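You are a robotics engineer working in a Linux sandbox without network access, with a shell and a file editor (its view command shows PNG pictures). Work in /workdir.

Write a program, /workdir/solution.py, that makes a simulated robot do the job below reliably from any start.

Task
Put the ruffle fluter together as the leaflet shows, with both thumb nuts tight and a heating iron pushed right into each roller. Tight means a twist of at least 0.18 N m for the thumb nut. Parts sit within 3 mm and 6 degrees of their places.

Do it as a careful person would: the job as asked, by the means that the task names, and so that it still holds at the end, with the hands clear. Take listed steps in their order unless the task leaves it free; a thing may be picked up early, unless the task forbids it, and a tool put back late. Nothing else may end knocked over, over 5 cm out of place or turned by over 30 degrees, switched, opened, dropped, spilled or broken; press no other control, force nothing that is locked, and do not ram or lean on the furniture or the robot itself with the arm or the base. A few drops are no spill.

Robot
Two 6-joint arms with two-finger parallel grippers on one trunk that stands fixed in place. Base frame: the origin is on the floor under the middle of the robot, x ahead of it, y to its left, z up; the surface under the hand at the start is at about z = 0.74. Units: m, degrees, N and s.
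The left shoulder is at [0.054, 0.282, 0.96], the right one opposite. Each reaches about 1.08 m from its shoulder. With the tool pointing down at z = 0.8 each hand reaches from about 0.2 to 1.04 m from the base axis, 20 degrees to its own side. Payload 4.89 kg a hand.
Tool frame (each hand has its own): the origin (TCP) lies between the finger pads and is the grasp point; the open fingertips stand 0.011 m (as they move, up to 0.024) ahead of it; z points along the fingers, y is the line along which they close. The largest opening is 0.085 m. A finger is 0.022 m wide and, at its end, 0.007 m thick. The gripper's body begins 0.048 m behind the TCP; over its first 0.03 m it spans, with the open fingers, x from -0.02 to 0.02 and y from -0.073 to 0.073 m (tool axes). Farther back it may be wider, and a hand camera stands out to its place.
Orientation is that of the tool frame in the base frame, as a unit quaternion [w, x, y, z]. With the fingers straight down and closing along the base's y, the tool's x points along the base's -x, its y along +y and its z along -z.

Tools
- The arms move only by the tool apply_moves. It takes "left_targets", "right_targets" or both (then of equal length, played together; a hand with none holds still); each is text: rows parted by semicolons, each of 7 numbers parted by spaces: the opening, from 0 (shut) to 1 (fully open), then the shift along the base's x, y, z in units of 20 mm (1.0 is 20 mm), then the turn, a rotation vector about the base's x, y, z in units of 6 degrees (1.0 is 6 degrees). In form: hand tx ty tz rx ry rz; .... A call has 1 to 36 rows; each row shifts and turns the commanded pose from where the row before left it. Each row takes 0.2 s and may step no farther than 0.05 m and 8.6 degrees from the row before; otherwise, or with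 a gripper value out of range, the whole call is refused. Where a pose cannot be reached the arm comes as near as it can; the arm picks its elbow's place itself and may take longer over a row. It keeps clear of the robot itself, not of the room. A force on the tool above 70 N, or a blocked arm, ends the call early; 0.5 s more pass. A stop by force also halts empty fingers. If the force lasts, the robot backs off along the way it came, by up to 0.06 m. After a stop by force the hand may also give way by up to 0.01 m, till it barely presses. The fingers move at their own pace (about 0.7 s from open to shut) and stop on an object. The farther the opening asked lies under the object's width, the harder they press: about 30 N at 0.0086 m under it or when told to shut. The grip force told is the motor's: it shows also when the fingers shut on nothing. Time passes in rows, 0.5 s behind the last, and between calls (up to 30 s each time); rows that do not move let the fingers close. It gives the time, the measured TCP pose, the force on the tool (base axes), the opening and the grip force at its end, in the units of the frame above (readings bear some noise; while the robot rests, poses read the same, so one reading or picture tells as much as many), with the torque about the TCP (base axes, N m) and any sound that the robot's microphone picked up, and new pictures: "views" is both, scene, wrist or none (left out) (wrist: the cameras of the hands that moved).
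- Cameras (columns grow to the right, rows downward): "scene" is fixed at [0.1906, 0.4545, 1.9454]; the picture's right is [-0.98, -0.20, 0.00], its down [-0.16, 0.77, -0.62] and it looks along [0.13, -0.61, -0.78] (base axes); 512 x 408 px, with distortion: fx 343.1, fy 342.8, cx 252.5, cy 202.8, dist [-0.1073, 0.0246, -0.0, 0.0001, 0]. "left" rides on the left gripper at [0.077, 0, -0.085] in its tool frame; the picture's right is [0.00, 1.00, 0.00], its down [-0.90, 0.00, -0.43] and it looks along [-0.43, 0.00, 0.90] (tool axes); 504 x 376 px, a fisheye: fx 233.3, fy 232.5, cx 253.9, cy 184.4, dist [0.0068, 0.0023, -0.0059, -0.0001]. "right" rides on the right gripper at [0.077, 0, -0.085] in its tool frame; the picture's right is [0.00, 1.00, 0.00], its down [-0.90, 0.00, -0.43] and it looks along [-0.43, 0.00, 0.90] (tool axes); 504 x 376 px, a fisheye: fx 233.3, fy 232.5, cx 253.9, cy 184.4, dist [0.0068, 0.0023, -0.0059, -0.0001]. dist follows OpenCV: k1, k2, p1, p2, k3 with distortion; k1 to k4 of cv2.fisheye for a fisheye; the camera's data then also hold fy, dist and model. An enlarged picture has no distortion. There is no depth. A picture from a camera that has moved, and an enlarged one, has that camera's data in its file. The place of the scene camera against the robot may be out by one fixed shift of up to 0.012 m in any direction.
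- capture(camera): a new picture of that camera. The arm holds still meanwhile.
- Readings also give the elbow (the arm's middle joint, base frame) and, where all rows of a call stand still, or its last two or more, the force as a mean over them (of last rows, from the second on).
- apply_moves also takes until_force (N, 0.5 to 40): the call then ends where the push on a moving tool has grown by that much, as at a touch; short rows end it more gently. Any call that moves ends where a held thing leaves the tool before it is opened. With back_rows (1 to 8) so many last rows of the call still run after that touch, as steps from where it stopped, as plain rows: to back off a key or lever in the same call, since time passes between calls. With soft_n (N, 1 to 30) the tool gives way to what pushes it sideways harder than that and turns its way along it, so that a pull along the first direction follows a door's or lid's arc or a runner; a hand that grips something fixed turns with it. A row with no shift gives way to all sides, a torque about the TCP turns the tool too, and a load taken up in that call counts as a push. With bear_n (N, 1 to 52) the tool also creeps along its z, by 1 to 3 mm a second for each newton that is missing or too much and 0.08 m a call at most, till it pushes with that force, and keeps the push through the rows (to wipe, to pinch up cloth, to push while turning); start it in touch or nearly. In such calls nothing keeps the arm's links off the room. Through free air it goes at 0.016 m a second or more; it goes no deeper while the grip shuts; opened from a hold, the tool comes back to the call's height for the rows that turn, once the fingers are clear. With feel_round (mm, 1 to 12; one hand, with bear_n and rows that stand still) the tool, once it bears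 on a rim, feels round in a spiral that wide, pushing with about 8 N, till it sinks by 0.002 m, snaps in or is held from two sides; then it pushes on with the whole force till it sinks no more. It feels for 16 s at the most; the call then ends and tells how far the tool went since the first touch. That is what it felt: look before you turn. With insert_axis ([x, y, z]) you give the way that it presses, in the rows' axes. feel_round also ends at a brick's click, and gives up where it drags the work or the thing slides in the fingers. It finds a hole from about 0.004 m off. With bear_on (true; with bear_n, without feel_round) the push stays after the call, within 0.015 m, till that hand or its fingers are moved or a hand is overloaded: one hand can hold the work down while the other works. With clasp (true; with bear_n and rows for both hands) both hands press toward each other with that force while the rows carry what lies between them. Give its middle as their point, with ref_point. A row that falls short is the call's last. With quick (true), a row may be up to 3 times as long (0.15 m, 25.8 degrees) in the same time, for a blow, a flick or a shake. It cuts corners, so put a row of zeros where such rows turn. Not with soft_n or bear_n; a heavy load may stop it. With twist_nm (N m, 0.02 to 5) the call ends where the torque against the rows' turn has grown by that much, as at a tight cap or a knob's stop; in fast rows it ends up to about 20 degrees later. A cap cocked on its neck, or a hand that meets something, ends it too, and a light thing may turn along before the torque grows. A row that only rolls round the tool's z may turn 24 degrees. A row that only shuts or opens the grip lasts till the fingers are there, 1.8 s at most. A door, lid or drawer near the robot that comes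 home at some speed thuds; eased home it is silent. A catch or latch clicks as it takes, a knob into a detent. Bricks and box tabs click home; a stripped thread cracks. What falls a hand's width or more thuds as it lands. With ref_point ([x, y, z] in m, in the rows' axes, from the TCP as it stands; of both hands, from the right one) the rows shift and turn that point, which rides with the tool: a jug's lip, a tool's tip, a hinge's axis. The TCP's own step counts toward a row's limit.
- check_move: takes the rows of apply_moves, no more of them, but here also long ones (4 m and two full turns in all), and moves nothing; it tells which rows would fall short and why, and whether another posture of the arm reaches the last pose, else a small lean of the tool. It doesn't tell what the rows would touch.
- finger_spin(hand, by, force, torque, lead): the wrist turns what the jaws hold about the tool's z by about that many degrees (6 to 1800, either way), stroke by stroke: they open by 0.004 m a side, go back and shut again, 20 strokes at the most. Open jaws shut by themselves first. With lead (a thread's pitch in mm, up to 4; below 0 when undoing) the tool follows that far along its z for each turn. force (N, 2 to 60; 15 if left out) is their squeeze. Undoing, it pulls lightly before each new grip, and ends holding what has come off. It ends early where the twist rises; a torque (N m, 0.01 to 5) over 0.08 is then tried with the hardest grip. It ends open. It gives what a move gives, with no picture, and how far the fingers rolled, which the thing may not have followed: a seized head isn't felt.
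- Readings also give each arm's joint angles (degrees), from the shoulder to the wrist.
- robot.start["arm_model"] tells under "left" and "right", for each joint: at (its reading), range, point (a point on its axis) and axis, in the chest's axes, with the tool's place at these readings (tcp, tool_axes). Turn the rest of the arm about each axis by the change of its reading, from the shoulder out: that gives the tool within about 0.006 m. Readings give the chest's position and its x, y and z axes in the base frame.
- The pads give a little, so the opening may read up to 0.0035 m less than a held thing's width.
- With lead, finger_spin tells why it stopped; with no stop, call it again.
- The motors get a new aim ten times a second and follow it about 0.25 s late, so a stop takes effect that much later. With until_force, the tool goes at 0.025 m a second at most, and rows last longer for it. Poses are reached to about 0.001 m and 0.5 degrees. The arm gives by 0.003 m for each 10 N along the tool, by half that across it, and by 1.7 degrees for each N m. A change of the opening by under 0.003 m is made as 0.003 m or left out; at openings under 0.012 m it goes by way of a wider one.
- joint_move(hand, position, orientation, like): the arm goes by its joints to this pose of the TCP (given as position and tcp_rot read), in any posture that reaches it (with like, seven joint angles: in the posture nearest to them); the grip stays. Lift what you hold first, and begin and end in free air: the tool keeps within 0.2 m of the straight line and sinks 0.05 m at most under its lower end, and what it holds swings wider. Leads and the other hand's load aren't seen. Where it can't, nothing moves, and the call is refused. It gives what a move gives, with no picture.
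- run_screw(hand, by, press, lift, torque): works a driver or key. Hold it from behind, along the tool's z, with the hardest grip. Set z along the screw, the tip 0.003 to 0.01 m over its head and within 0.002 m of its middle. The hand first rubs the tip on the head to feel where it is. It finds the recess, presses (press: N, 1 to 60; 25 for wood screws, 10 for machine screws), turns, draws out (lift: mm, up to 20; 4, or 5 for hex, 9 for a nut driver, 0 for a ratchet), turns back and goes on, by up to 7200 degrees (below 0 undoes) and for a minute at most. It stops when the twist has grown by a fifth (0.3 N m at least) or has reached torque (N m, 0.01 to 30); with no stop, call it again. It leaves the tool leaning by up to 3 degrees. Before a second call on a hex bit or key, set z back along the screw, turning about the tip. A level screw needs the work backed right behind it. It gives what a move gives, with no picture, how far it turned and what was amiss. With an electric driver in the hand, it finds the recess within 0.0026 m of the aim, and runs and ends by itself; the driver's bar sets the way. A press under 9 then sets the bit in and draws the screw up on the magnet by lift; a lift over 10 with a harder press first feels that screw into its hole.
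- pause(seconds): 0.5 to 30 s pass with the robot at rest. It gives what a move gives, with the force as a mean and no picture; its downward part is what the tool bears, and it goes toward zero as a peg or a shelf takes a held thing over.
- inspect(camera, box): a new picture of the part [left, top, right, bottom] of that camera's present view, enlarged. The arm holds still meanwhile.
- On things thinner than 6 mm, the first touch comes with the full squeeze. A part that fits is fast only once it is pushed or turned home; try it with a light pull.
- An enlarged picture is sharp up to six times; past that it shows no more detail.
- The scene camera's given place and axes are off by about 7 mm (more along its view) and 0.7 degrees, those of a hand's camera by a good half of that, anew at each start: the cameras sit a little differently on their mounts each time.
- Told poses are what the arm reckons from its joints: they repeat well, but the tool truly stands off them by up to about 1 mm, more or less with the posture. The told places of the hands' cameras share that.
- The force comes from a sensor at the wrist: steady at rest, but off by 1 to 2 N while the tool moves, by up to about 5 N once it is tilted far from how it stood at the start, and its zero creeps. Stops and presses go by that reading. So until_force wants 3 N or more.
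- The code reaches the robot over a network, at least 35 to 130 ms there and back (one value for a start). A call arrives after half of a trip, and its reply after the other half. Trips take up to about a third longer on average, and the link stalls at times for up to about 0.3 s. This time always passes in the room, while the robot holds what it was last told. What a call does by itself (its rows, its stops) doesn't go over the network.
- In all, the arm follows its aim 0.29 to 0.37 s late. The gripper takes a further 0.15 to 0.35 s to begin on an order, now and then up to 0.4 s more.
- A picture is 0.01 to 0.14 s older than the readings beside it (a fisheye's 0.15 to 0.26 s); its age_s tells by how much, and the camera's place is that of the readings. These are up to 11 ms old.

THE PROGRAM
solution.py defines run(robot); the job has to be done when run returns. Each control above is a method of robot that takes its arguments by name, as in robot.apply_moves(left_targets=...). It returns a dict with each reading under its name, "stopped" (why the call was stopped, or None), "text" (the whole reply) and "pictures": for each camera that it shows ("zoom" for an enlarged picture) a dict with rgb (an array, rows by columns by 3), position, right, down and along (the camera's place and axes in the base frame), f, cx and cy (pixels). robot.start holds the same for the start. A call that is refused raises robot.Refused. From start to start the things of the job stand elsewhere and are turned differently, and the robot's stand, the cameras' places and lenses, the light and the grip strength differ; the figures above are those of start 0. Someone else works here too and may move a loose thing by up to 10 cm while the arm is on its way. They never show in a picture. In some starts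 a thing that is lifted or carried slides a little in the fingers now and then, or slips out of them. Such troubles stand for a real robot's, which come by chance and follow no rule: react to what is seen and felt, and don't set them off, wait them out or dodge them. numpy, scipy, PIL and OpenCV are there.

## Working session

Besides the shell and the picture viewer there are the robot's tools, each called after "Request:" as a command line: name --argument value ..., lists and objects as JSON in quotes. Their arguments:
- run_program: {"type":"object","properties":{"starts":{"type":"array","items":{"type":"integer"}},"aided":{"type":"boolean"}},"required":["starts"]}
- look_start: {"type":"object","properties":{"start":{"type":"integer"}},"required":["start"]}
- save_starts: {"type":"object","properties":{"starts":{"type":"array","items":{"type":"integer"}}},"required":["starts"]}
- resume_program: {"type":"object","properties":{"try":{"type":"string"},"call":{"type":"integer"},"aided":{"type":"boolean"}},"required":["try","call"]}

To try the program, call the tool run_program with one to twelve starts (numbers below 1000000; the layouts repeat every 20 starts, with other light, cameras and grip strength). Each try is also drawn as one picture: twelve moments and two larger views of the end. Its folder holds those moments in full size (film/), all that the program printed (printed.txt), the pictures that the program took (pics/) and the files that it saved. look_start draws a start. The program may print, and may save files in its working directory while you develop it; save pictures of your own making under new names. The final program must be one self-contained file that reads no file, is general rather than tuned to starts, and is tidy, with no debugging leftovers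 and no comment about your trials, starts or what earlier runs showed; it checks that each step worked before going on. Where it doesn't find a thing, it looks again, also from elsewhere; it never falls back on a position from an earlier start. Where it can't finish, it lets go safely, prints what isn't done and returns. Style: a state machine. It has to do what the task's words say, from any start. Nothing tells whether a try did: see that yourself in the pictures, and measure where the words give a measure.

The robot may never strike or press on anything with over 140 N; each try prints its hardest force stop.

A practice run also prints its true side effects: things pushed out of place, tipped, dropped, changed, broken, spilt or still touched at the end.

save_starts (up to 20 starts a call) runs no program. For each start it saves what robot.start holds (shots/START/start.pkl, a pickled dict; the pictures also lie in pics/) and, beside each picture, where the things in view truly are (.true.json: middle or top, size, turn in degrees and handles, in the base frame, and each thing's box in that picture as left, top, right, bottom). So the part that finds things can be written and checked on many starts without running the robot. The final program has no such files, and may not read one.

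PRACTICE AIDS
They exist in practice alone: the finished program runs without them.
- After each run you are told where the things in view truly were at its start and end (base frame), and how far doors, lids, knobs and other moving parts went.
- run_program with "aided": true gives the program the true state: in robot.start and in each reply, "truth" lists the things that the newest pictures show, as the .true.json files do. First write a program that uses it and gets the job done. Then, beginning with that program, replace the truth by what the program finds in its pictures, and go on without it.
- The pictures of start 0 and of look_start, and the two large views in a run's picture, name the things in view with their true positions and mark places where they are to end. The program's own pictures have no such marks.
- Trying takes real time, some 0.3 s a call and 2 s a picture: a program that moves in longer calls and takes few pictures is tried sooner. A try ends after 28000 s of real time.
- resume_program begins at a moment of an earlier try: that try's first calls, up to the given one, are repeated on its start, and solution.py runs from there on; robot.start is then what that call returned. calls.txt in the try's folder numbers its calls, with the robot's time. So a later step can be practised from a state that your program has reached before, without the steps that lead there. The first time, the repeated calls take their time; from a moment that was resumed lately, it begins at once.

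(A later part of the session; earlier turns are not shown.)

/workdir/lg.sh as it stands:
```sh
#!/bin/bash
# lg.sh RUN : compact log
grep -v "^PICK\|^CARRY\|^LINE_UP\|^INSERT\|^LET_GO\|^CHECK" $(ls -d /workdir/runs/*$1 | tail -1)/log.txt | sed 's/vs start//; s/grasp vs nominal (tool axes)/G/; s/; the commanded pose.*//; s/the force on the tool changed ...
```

Request:
run_program --starts '[60,62,63,66,67,71,72,73,75,76,78,79]'

```text
start 60: the program ran to its end; ended at 1590 s after 646 calls; force stops 0; side effects: none; picture: runs/034_start60/film.png
truly, at the start (base frame, m): half bearing middle [0.43, 0.173, 0.748], turned 23.0 degrees; half bearing middle [0.412, 0.108, 0.748], turned -59.0 degrees; double bearing middle [0.665, 0.274, 0.755], turned -117.0 degrees; rubber buffer middle [0.517, -0.163, 0.747], turned -135.0 degrees; half bearing middle [0.796, 0.023, 0.748], turned 28.0 degrees; half bearing middle [0.491, 0.123, 0.748], turned -82.0 degrees; double bearing middle [0.58, 0.199, 0.755], turned 52.0 degrees; rubber buffer middle [0.571, 0.104, 0.747], turned 99.0 degrees; crank roller middle [0.463, -0.266, 0.755], turned 154.0 degrees; plain roller middle [0.686, -0.318, 0.784], turned -95.0 degrees; heating iron middle [0.74, -0.307, 0.774], turned -95.0 degrees; heating iron middle [0.785, -0.311, 0.774], turned -95.0 degrees; fluter yoke middle [0.67, 0.085, 0.753], turned -122.0 degrees; feed block middle [0.469, 0.003, 0.767], turned 94.0 degrees; thumb nut middle [0.732, -0.039, 0.748], turned -93.0 degrees; thumb nut middle [0.591, -0.176, 0.748], turned 46.0 degrees
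truly, at the end (base frame, m): half bearing middle [0.6, -0.012, 0.782], turned -90.0 degrees; half bearing middle [0.6, -0.128, 0.828], turned -90.0 degrees; double bearing middle [0.6, -0.012, 0.805], turned -90.0 degrees; rubber buffer middle [0.6, -0.128, 0.842], turned -90.0 degrees; half bearing middle [0.6, -0.128, 0.782], turned 90.0 degrees; half bearing middle [0.6, -0.012, 0.828], turned -90.0 degrees; double bearing middle [0.6, -0.128, 0.805], turned 90.0 degrees; rubber buffer middle [0.6, -0.012, 0.842], turned 90.0 degrees; crank roller middle [0.6, -0.09, 0.779], turned -90.0 degrees; plain roller middle [0.6, -0.071, 0.819], turned -90.0 degrees; heating iron middle [0.6, -0.036, 0.789], turned -90.0 degrees; heating iron middle [0.6, -0.036, 0.819], turned -90.0 degrees; fluter yoke middle [0.601, -0.069, 0.863], turned 90.0 degrees; feed block middle [0.556, -0.07, 0.779], turned 90.0 degrees; thumb nut middle [0.619, -0.012, 0.864], turned -124.0 degrees; thumb nut middle [0.619, -0.128, 0.864], turned -2.0 degrees
The fluter is put together.
calls 646 views 122 clock 1590.2 real 2397

start 62: the program ran to its end; ended at 1949 s after 784 calls; force stops 0; side effects: none; picture: runs/034_start62/film.png
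truly, at the start (base frame, m): half bearing middle [0.606, 0.145, 0.748], turned -7.0 degrees; half bearing middle [0.381, 0.096, 0.748], turned -108.0 degrees; double bearing middle [0.768, 0.176, 0.755], turned -148.0 degrees; rubber buffer middle [0.537, 0.323, 0.747], turned -97.0 degrees; half bearing middle [0.525, 0.04, 0.748], turned 87.0 degrees; half bearing middle [0.508, 0.106, 0.748], turned -125.0 degrees; double bearing middle [0.689, 0.061, 0.755], turned 46.0 degrees; rubber buffer middle [0.434, -0.113, 0.747], turned -34.0 degrees; crank roller middle [0.506, -0.275, 0.755], turned 68.0 degrees; plain roller middle [0.691, -0.26, 0.784], turned -95.0 degrees; heating iron middle [0.745, -0.25, 0.774], turned -95.0 degrees; heating iron middle [0.79, -0.253, 0.774], turned -95.0 degrees; fluter yoke middle [0.638, 0.252, 0.753], turned -10.0 degrees; feed block middle [0.778, 0.114, 0.767], turned 172.0 degrees; thumb nut middle [0.734, -0.05, 0.748], turned 48.0 degrees; thumb nut middle [0.679, -0.049, 0.748], turned -88.0 degrees
truly, at the end (base frame, m): half bearing middle [0.6, -0.128, 0.828], turned -90.0 degrees; half bearing middle [0.6, -0.128, 0.782], turned 90.0 degrees; double bearing middle [0.6, -0.128, 0.805], turned -90.0 degrees; rubber buffer middle [0.6, -0.128, 0.842], turned 90.0 degrees; half bearing middle [0.6, -0.012, 0.782], turned 90.0 degrees; half bearing middle [0.6, -0.012, 0.828], turned 90.0 degrees; double bearing middle [0.6, -0.012, 0.805], turned -90.0 degrees; rubber buffer middle [0.6, -0.012, 0.842], turned 90.0 degrees; crank roller middle [0.6, -0.09, 0.779], turned -90.0 degrees; plain roller middle [0.6, -0.071, 0.819], turned 90.0 degrees; heating iron middle [0.6, -0.036, 0.789], turned -90.0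 degrees; heating iron middle [0.6, -0.036, 0.819], turned -90.0 degrees; fluter yoke middle [0.601, -0.069, 0.863], turned 90.0 degrees; feed block middle [0.555, -0.07, 0.779], turned -91.0 degrees; thumb nut middle [0.619, -0.012, 0.864], turned 30.0 degrees; thumb nut middle [0.619, -0.128, 0.864], turned -150.0 degrees
INSERT: the half bearing does not go in
The fluter is put together.
calls 784 views 152 clock 1949.3 real 2767

start 63: the program ran to its end; ended at 1641 s after 698 calls; force stops 0; side effects: none; picture: runs/034_start63/film.png
truly, at the start (base frame, m): half bearing middle [0.523, -0.027, 0.748], turned -143.0 degrees; half bearing middle [0.486, 0.072, 0.748], turned -120.0 degrees; double bearing middle [0.748, -0.001, 0.755], turned -154.0 degrees; rubber buffer middle [0.563, -0.088, 0.747], turned -4.0 degrees; half bearing middle [0.575, 0.283, 0.748], turned -121.0 degrees; half bearing middle [0.553, 0.079, 0.748], turned -80.0 degrees; double bearing middle [0.792, 0.012, 0.755], turned 179.0 degrees; rubber buffer middle [0.465, -0.159, 0.747], turned 50.0 degrees; crank roller middle [0.65, -0.273, 0.774], turned -110.0 degrees; plain roller middle [0.713, -0.275, 0.784], turned -110.0 degrees; heating iron middle [0.768, -0.279, 0.774], turned -110.0 degrees; heating iron middle [0.81, -0.294, 0.774], turned -110.0 degrees; fluter yoke middle [0.741, 0.143, 0.753], turned 157.0 degrees; feed block middle [0.804, -0.079, 0.767], turned 170.0 degrees; thumb nut middle [0.824, 0.06, 0.748], turned -13.0 degrees; thumb nut middle [0.839, -0.165, 0.748], turned 62.0 degrees
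truly, at the end (base frame, m): half bearing middle [0.65, -0.128, 0.782], turned -90.0 degrees; half bearing middle [0.65, -0.012, 0.828], turned 90.0 degrees; double bearing middle [0.65, -0.128, 0.805], turned 90.0 degrees; rubber buffer middle [0.65, -0.128, 0.842], turned -90.0 degrees; half bearing middle [0.65, -0.012, 0.782], turned -90.0 degrees; half bearing middle [0.65, -0.128, 0.828], turned 90.0 degrees; double bearing middle [0.65, -0.012, 0.805], turned 90.0 degrees; rubber buffer middle [0.65, -0.012, 0.842], turned 90.0 degrees; crank roller middle [0.65, -0.091, 0.779], turned -90.0 degrees; plain roller middle [0.65, -0.071, 0.819], turned -90.0 degrees; heating iron middle [0.65, -0.036, 0.789], turned -90.0 degrees; heating iron middle [0.65, -0.036, 0.819], turned -90.0 degrees; fluter yoke middle [0.651, -0.069, 0.863], turned 90.0 degrees; feed block middle [0.605, -0.071, 0.779], turned 91.0 degrees; thumb nut middle [0.669, -0.012, 0.864], turned -56.0 degrees; thumb nut middle [0.669, -0.128, 0.864], turned -14.0 degrees
PICK: the rubber buffer is not where it was seen
The fluter is put together.
calls 698 views 122 clock 1640.8 real 2475

start 66: the simulator could not run this start; take another

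start 67: the simulator could not run this start; take another

start 71: the simulator could not run this start; take another

start 72: the simulator could not run this start; take another

start 73: the program ran to its end; ended at 1818 s after 765 calls; force stops 0; side effects: none; picture: runs/034_start73/film.png
truly, at the start (base frame, m): half bearing middle [0.61, 0.285, 0.748], turned 72.0 degrees; half bearing middle [0.593, 0.027, 0.748], turned -66.0 degrees; double bearing middle [0.832, 0.124, 0.755], turned -46.0 degrees; rubber buffer middle [0.682, 0.217, 0.747], turned -134.0 degrees; half bearing middle [0.746, 0.256, 0.748], turned -124.0 degrees; half bearing middle [0.677, 0.054, 0.748], turned -118.0 degrees; double bearing middle [0.497, 0.064, 0.755], turned 135.0 degrees; rubber buffer middle [0.931, 0.29, 0.747], turned -26.0 degrees; crank roller middle [0.538, -0.174, 0.755], turned -29.0 degrees; plain roller middle [0.837, -0.281, 0.784], turned -95.0 degrees; heating iron middle [0.891, -0.271, 0.774], turned -95.0 degrees; heating iron middle [0.935, -0.275, 0.774], turned -95.0 degrees; fluter yoke middle [0.755, 0.14, 0.753], turned -80.0 degrees; feed block middle [0.88, -0.022, 0.767], turned 172.0 degrees; thumb nut middle [0.831, -0.137, 0.748], turned 145.0 degrees; thumb nut middle [0.902, -0.1, 0.748], turned -2.0 degrees
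truly, at the end (base frame, m): half bearing middle [0.75, -0.012, 0.782], turned 90.0 degrees; half bearing middle [0.75, -0.012, 0.828], turned 90.0 degrees; double bearing middle [0.75, -0.012, 0.805], turned 90.0 degrees; rubber buffer middle [0.75, -0.012, 0.842], turned -90.0 degrees; half bearing middle [0.75, -0.128, 0.782], turned -90.0 degrees; half bearing middle [0.75, -0.128, 0.828], turned -90.0 degrees; double bearing middle [0.75, -0.128, 0.805], turned 90.0 degrees; rubber buffer middle [0.75, -0.128, 0.842], turned -90.0 degrees; crank roller middle [0.751, -0.091, 0.779], turned -90.0 degrees; plain roller middle [0.75, -0.071, 0.819], turned -90.0 degrees; heating iron middle [0.75, -0.036, 0.789], turned -90.0 degrees; heating iron middle [0.75, -0.036, 0.819], turned -90.0 degrees; fluter yoke middle [0.751, -0.069, 0.863], turned 90.0 degrees; feed block middle [0.705, -0.07, 0.779], turned 90.0 degrees; thumb nut middle [0.769, -0.012, 0.864], turned -7.0 degrees; thumb nut middle [0.769, -0.128, 0.864], turned -82.0 degrees
PICK: the right hand was stopped: stopped in row 4 (right hand): the held thing left the tool; the commanded pose is now the measured one
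PICK: the thumb nut is not where it was seen
CARRY: the right hand was stopped: stopped in row 4 (right hand): the held thing left the tool; the commanded pose is now the measured one
LINE_UP: the heating iron has slid too far in the fingers
The fluter is put together.
calls 765 views 147 clock 1817.7 real 2650

start 75: the program did not end by itself; ended at 139 s after 81 calls; force stops 0; side effects: none; picture: runs/034_start75/film.png
truly, at the start (base frame, m): half bearing middle [0.484, 0.015, 0.748], turned -138.0 degrees; half bearing middle [0.59, -0.038, 0.748], turned -83.0 degrees; double bearing middle [0.75, 0.023, 0.755], turned 156.0 degrees; rubber buffer middle [0.595, -0.099, 0.747], turned 138.0 degrees; half bearing middle [0.662, 0.06, 0.748], turned 175.0 degrees; half bearing middle [0.604, 0.0, 0.748], turned -92.0 degrees; double bearing middle [0.681, -0.002, 0.755], turned 112.0 degrees; rubber buffer middle [0.599, 0.16, 0.747], turned 39.0 degrees; crank roller middle [0.499, -0.172, 0.755], turned 99.0 degrees; plain roller middle [0.792, -0.322, 0.784], turned -72.0 degrees; heating iron middle [0.837, -0.291, 0.774], turned -72.0 degrees; heating iron middle [0.88, -0.276, 0.774], turned -72.0 degrees; fluter yoke middle [0.853, 0.128, 0.753], turned -115.0 degrees; feed block middle [0.837, -0.013, 0.767], turned -115.0 degrees; thumb nut middle [0.83, -0.156, 0.748], turned -100.0 degrees; hoop cage middle [0.66, 0.373, 0.778], turned 90.0 degrees
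truly, at the end (base frame, m): half bearing middle [0.484, 0.015, 0.748], turned -138.0 degrees; half bearing middle [0.59, -0.038, 0.748], turned -83.0 degrees; double bearing middle [0.75, 0.023, 0.755], turned 156.0 degrees; rubber buffer middle [0.595, -0.099, 0.747], turned 138.0 degrees; half bearing middle [0.662, 0.06, 0.748], turned 175.0 degrees; half bearing middle [0.604, 0.0, 0.748], turned -92.0 degrees; double bearing middle [0.681, -0.002, 0.755], turned 112.0 degrees; rubber buffer middle [0.599, 0.16, 0.747], turned 39.0 degrees; crank roller middle [0.499, -0.172, 0.755], turned 99.0 degrees; plain roller middle [0.792, -0.322, 0.784], turned -72.0 degrees; heating iron middle [0.837, -0.291, 0.774], turned -72.0 degrees; heating iron middle [0.88, -0.276, 0.774], turned -72.0 degrees; fluter yoke middle [0.853, 0.128, 0.753], turned -115.0 degrees; feed block middle [0.837, -0.013, 0.767], turned -115.0 degrees; thumb nut middle [0.847, -0.097, 0.748], turned -63.0 degrees; thumb nut middle [0.83, -0.156, 0.748], turned -100.0 degrees

start 76: the program ran to its end; ended at 2226 s after 976 calls; force stops 0; side effects: none; picture: runs/034_start76/film.png
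truly, at the start (base frame, m): half bearing middle [0.681, 0.319, 0.748], turned -9.0 degrees; half bearing middle [0.798, 0.172, 0.748], turned -124.0 degrees; double bearing middle [0.678, 0.265, 0.755], turned 101.0 degrees; rubber buffer middle [0.832, 0.016, 0.747], turned -160.0 degrees; half bearing middle [0.808, 0.09, 0.748], turned 63.0 degrees; half bearing middle [0.67, 0.156, 0.748], turned -86.0 degrees; double bearing middle [0.726, 0.107, 0.755], turned 88.0 degrees; rubber buffer middle [0.788, 0.239, 0.747], turned 99.0 degrees; crank roller middle [0.602, -0.154, 0.755], turned 163.0 degrees; plain roller middle [0.835, -0.277, 0.784], turned -101.0 degrees; heating iron middle [0.89, -0.273, 0.774], turned -101.0 degrees; heating iron middle [0.934, -0.282, 0.774], turned -101.0 degrees; fluter yoke middle [0.871, 0.289, 0.753], turned 75.0 degrees; feed block middle [0.937, 0.07, 0.767], turned 70.0 degrees; thumb nut middle [0.894, -0.132, 0.748], turned -117.0 degrees; thumb nut middle [0.942, -0.037, 0.748], turned -127.0 degrees
truly, at the end (base frame, m): half bearing middle [0.75, -0.078, 0.828], turned 90.0 degrees; half bearing middle [0.75, -0.078, 0.782], turned 90.0 degrees; double bearing middle [0.75, -0.078, 0.805], turned 90.0 degrees; rubber buffer middle [0.75, -0.078, 0.842], turned -90.0 degrees; half bearing middle [0.75, 0.038, 0.782], turned -90.0 degrees; half bearing middle [0.75, 0.038, 0.828], turned -90.0 degrees; double bearing middle [0.75, 0.038, 0.805], turned 90.0 degrees; rubber buffer middle [0.75, 0.038, 0.842], turned 90.0 degrees; crank roller middle [0.75, -0.041, 0.779], turned -90.0 degrees; plain roller middle [0.75, -0.021, 0.819], turned -90.0 degrees; heating iron middle [0.75, 0.014, 0.789], turned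 -90.0 degrees; heating iron middle [0.75, 0.014, 0.819], turned -90.0 degrees; fluter yoke middle [0.75, -0.019, 0.863], turned 90.0 degrees; feed block middle [0.705, -0.021, 0.779], turned 91.0 degrees; thumb nut middle [0.769, 0.038, 0.864], turned 91.0 degrees; thumb nut middle [0.769, -0.078, 0.864], turned 60.0 degrees
CARRY: the left hand was stopped: stopped in row 4 (left hand): the held thing left the tool; the commanded pose is now the measured one
CARRY: the left hand was stopped: stopped in row 8 (left hand): the held thing left the tool; the commanded pose is now the measured one
PICK: the left hand was stopped: stopped in row 3 (left hand): the held thing left the tool; the commanded pose is now the measured one
PICK: the half bearing is not where it was seen
CARRY: the left hand was stopped: stopped in row 11 (left hand): the held thing left the tool; the commanded pose is now the measured one
CARRY: the left hand was stopped: stopped in row 7 (left hand): the held thing left the tool; the commanded pose is now the measured one
The fluter is put together.
calls 976 views 185 clock 2225.7 real 2957

start 78: the program ran to its end; ended at 1570 s after 604 calls; force stops 0; side effects: none; picture: runs/034_start78/film.png
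truly, at the start (base frame, m): half bearing middle [0.688, 0.146, 0.748], turned 106.0 degrees; half bearing middle [0.437, 0.299, 0.748], turned -92.0 degrees; double bearing middle [0.693, 0.22, 0.755], turned -115.0 degrees; rubber buffer middle [0.77, 0.475, 0.747], turned 50.0 degrees; half bearing middle [0.641, 0.251, 0.748], turned -59.0 degrees; half bearing middle [0.411, 0.123, 0.748], turned -114.0 degrees; double bearing middle [0.707, 0.098, 0.755], turned -124.0 degrees; rubber buffer middle [0.566, 0.368, 0.747], turned -6.0 degrees; crank roller middle [0.455, -0.107, 0.755], turned 125.0 degrees; plain roller middle [0.69, -0.167, 0.784], turned -86.0 degrees; heating iron middle [0.742, -0.148, 0.774], turned -86.0 degrees; heating iron middle [0.787, -0.145, 0.774], turned -86.0 degrees; fluter yoke middle [0.715, 0.355, 0.753], turned -128.0 degrees; feed block middle [0.761, 0.221, 0.767], turned -94.0 degrees; thumb nut middle [0.772, 0.048, 0.748], turned 145.0 degrees; thumb nut middle [0.668, -0.001, 0.748], turned 49.0 degrees
truly, at the end (base frame, m): half bearing middle [0.6, 0.023, 0.782], turned -90.0 degrees; half bearing middle [0.6, 0.022, 0.828], turned -90.0 degrees; double bearing middle [0.6, 0.138, 0.805], turned -90.0 degrees; rubber buffer middle [0.6, 0.138, 0.842], turned -90.0 degrees; half bearing middle [0.6, 0.138, 0.782], turned -90.0 degrees; half bearing middle [0.6, 0.138, 0.828], turned 90.0 degrees; double bearing middle [0.6, 0.022, 0.805], turned 90.0 degrees; rubber buffer middle [0.6, 0.022, 0.842], turned -90.0 degrees; crank roller middle [0.599, 0.06, 0.779], turned -90.0 degrees; plain roller middle [0.6, 0.079, 0.819], turned -90.0 degrees; heating iron middle [0.6, 0.115, 0.789], turned -90.0 degrees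; heating iron middle [0.6, 0.114, 0.819], turned -90.0 degrees; fluter yoke middle [0.6, 0.081, 0.863], turned 90.0 degrees; feed block middle [0.555, 0.08, 0.779], turned -90.0 degrees; thumb nut middle [0.619, 0.138, 0.864], turned -44.0 degrees; thumb nut middle [0.619, 0.022, 0.864], turned -160.0 degrees
The fluter is put together.
calls 604 views 117 clock 1570.0 real 2344

start 79: the simulator could not run this start; take another
```

```bash
cd /workdir; ls runs | grep 034; for s in 66 67 71 72 75 79; do echo "== $s"; ls runs/034_start$s 2>/dev/null | tr '\n' ' '; echo; cat runs/034_start$s/printed.txt 2>/dev/null | tail -5; tail -2 runs/034_start$s/log.txt 2>/dev/null | cut -c1-160; tail -2 runs/034_start$s/calls.txt 2>/dev/null; done; free -g; df -h /workdir | tail -1; du -sh runs
```

```text
034_start60
034_start62
034_start63
034_start66
034_start67
034_start71
034_start72
034_start73
034_start75
034_start76
034_start78
034_start79
== 66
log.txt pics printed.txt solution.py start.pkl 
   examine 24 plain roller [0.774, -0.304, 0.771] 0.69 -> plain roller [0.77, -0.301, 0.786] [0.0, 0.13, 0.99] 0.78
   examine 26 plain roller [0.487, -0.197, 0.771] 0.63 -> crank roller [0.48, -0.215, 0.756] [0.15, -0.01, 0.99] 0.75
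== 67
log.txt pics printed.txt solution.py start.pkl 
   examine 24 plain roller [0.743, -0.376, 0.77] 0.66 -> plain roller [0.741, -0.376, 0.786] [-0.0, 0.04, 1.0] 0.75
   examine 26 plain roller [0.537, -0.341, 0.77] 0.58 -> crank roller [0.529, -0.324, 0.757] [0.16, -0.0, 0.99] 0.8
== 71
log.txt pics printed.txt solution.py start.pkl 
   examine 24 plain roller [0.837, -0.316, 0.77] 0.75 -> plain roller [0.835, -0.313, 0.786] [0.0, -0.13, 0.99] 0.75
   examine 26 plain roller [0.707, -0.331, 0.77] 0.67 -> crank roller [0.71, -0.351, 0.757] [0.15, -0.0, 0.99] 0.76
== 72
log.txt pics printed.txt solution.py start.pkl 
   examine 24 plain roller [0.781, -0.197, 0.77] 0.69 -> plain roller [0.775, -0.198, 0.786] [-0.0, 0.04, 1.0] 0.72
   examine 26 plain roller [0.72, -0.19, 0.77] 0.55 -> crank roller [0.714, -0.209, 0.776] [-0.01, -0.01, 1.0] 0.71
== 75
calls.txt film film.png log.txt pics printed.txt solution.py start.pkl 
   examine 24 plain roller [0.797, -0.319, 0.77] 0.77 -> plain roller [0.792, -0.321, 0.785] [-0.0, 0.13, 0.99] 0.78
   examine 26 plain roller [0.5, -0.193, 0.77] 0.69 -> crank roller [0.499, -0.173, 0.756] [0.15, 0.01, 0.99] 0.76
80 138.9 s pause
81 139.0 s inspect
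== 79
log.txt pics printed.txt solution.py start.pkl 
   examine 24 plain roller [0.546, -0.256, 0.77] 0.77 -> crank roller [0.558, -0.269, 0.756] [0.16, -0.0, 0.99] 0.86
   examine 26 plain roller [0.745, -0.303, 0.77] 0.75 -> plain roller [0.741, -0.301, 0.785] [-0.0, -0.09, 1.0] 0.79
               total        used        free      shared  buff/cache   available
Mem:               3           0           3           0           0           3
Swap:              0           0           0
/dev/vda        252G  6.9G   75G   9% /
5.4G	runs
```

```bash
cd /workdir && grep wrench runs/034*/log.txt | sed 's/runs.034_start//; s/.log.txt://' | awk '{print $1,$3,$NF}' | tr '\n' ';'; echo; ./lg.sh 034_start62 | grep -B34 -A3 "!!! Trouble the half" | cut -c1-170
```

```text
60 0.31 32.8;60 0.28 32.7;60 0.3 32.8;62 0.3 42.9;62 0.27 42.3;62 0.34 42.6;63 0.28 33.0;63 0.33 33.0;63 0.28 32.8;63 0.26 32.9;63 0.26 32.6;63 0.26 33.2;63 0.3 32.7;73 0.3 31.5;73 0.31 30.2;73 0.3 30.6;73 0.3 30.9;73 0.31 30.9;76 0.3 41.9;76 0.36 41.4;76 0.32 42.0;78 0.34 40.8;78 0.29 40.6;78 0.3 41.2;
   opening 18.9 G [-1.3 -0.3 2.2] [-1.2 0.9 -0.7]
   fit 45 half bearing share 0.76 merit 61  [0 2.6 0] [0.3 0 -0.4]
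   fit 45 half bearing share 0.83 merit 76  [0.1 0.1 0.1] [-0.1 1.6 -0.3]
   fit 46 frame share 0.83 merit 67  [0.1 -0.3 0] [0 0 0]
   opening 18.9 G [-1.1 0.8 2.2] [-1.5 2.5 -1.2]
   stop 173 right [0.5854 -0.1273 0.8676] stopped in row 9 (right hand): touch
   at [0.4 1.8 71.2] [0.6 -0.2 -0.3] force [1.9 3.7 -1.1]
   at [0.4 1.8 71.2] [0.6 -0.2 -0.3] force [1.9 3.7 -1.1]
   at [0.4 1.8 71.2] [0.6 -0.2 -0.3] force [1.9 3.7 -1.1]
   fit 47 half bearing share 0.83 merit 73  [0 2.0 0] [-0.1 0 -0.4]
   fit 47 half bearing share 0.9 merit 82  [0.1 0 0.1] [0.2 1.4 -0.2]
   fit 47 half bearing share 0.9 merit 82  [1.2 0 7.5] [0.2 31.4 -0.2]
   fit 48 frame share 0.68 merit 35  [0.2 -0.1 0] [0 0 0]
   opening 18.9 G [-1.0 1.2 2.2] [-1.9 3.9 -1.7]
   stop 182 right [0.5852 -0.1269 0.8653] stopped in row 9 (right hand): touch
   at [-0.1 1.6 69.2] [0.4 -0.1 0.3] force [4.5 2.5 -3.2]
   at [-0.1 1.6 69.2] [0.4 -0.1 0.3] force [4.5 2.5 -3.2]
   at [-0.1 1.6 69.2] [0.4 -0.1 0.3] force [4.5 2.5 -3.2]
   fit 49 half bearing share 0.79 merit 63  [0 1.3 0] [0.3 0 0]
   fit 49 half bearing share 0.86 merit 79  [0 0 0.2] [-0.1 0.1 -0.1]
   fit 50 frame share 0.7 merit 39  [0.1 0 0] [0 0 0]
   opening 18.9 G [-0.8 1.0 2.4] [-1.9 4.0 -1.9]
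   stop 191 right [0.5852 -0.1268 0.8651] stopped in row 9 (right hand): touch
   at [-0.1 1.8 68.8] [0.5 0 0.6] force [0.1 2.9 -0.5]
   at [-0.1 1.8 68.8] [0.5 0 0.6] force [0.1 2.9 -0.5]
   at [-0.1 1.8 68.8] [0.5 0 0.6] force [0.1 2.9 -0.5]
   fit 51 half bearing share 0.88 merit 78  [0 1.8 0] [-0.1 0 -0.1]
   fit 51 half bearing share 0.9 merit 83  [0 0 0] [-0.1 -0.1 -0.1]
   fit 52 frame share 0.69 merit 37  [0.2 0.1 0] [0 0 0]
   opening 18.9 G [-0.9 1.3 2.3] [-2.1 3.8 -1.8]
   stop 200 right [0.5853 -0.1272 0.8651] stopped in row 9 (right hand): touch
   at [0.1 1.7 68.8] [0.4 0.1 0.6] force [3.9 3.4 -2.4]
   at [0.1 1.7 68.8] [0.4 0.1 0.6] force [3.9 3.4 -2.4]
   at [0.1 1.7 68.8] [0.4 0.1 0.6] force [3.9 3.4 -2.4]
   !!! Trouble the half bearing does not go in
RECOVER call 201 view 53 t 453.3 
   stop 204 right [0.3995 0.069 0.7649] stopped in row 8 (right hand): touch
SEEK call 206 view 53 t 466.2 
```

```bash
cd /workdir; ls; wc -l src/*.py; cat dbg_opts.py; free -m
```

```text
build.py
chk.py
dbg.py
dbg_opts.py
dev.py
drops.py
ed.py
exp1.py
fit_frame.py
fit_frame2.py
fit_frame3.py
fit_parts.py
lg.sh
lib0.py
models_dev.py
mont.py
ortho.py
pics
runs
shots
slides.py
solution.py
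src
start0
sv.py
t1.py
t10.py
t11.py
t12.py
t13.py
t14.py
t15.py
t16.py
t17.py
t18.py
t19.py
t2.py
t20.py
t21.py
t22.py
t23.py
t24.py
t25.py
t26.py
t27.py
t28.py
t29.py
t29_after.txt
t29_before.txt
t3.py
t30.py
t31.py
t32.py
t33.py
t4.py
t5.py
t6.py
t7.py
t8.py
t9.py
t_survey.py
tile.py
tl.py
tri.py
truth.py
v
   95 src/a_geom.py
  136 src/b_shape.py
  180 src/c_parts.py
  149 src/cc_kinds.py
  332 src/d_view.py
  184 src/e_arm.py
  231 src/f_scene.py
  254 src/ff_survey.py
  185 src/g_plan.py
  341 src/h_job.py
 2087 total
DBG.update(most_time=5000, nut_test=False)
               total        used        free      shared  buff/cache   available
Mem:            3984         308        3749          13         102        3676
Swap:              0           0           0
```

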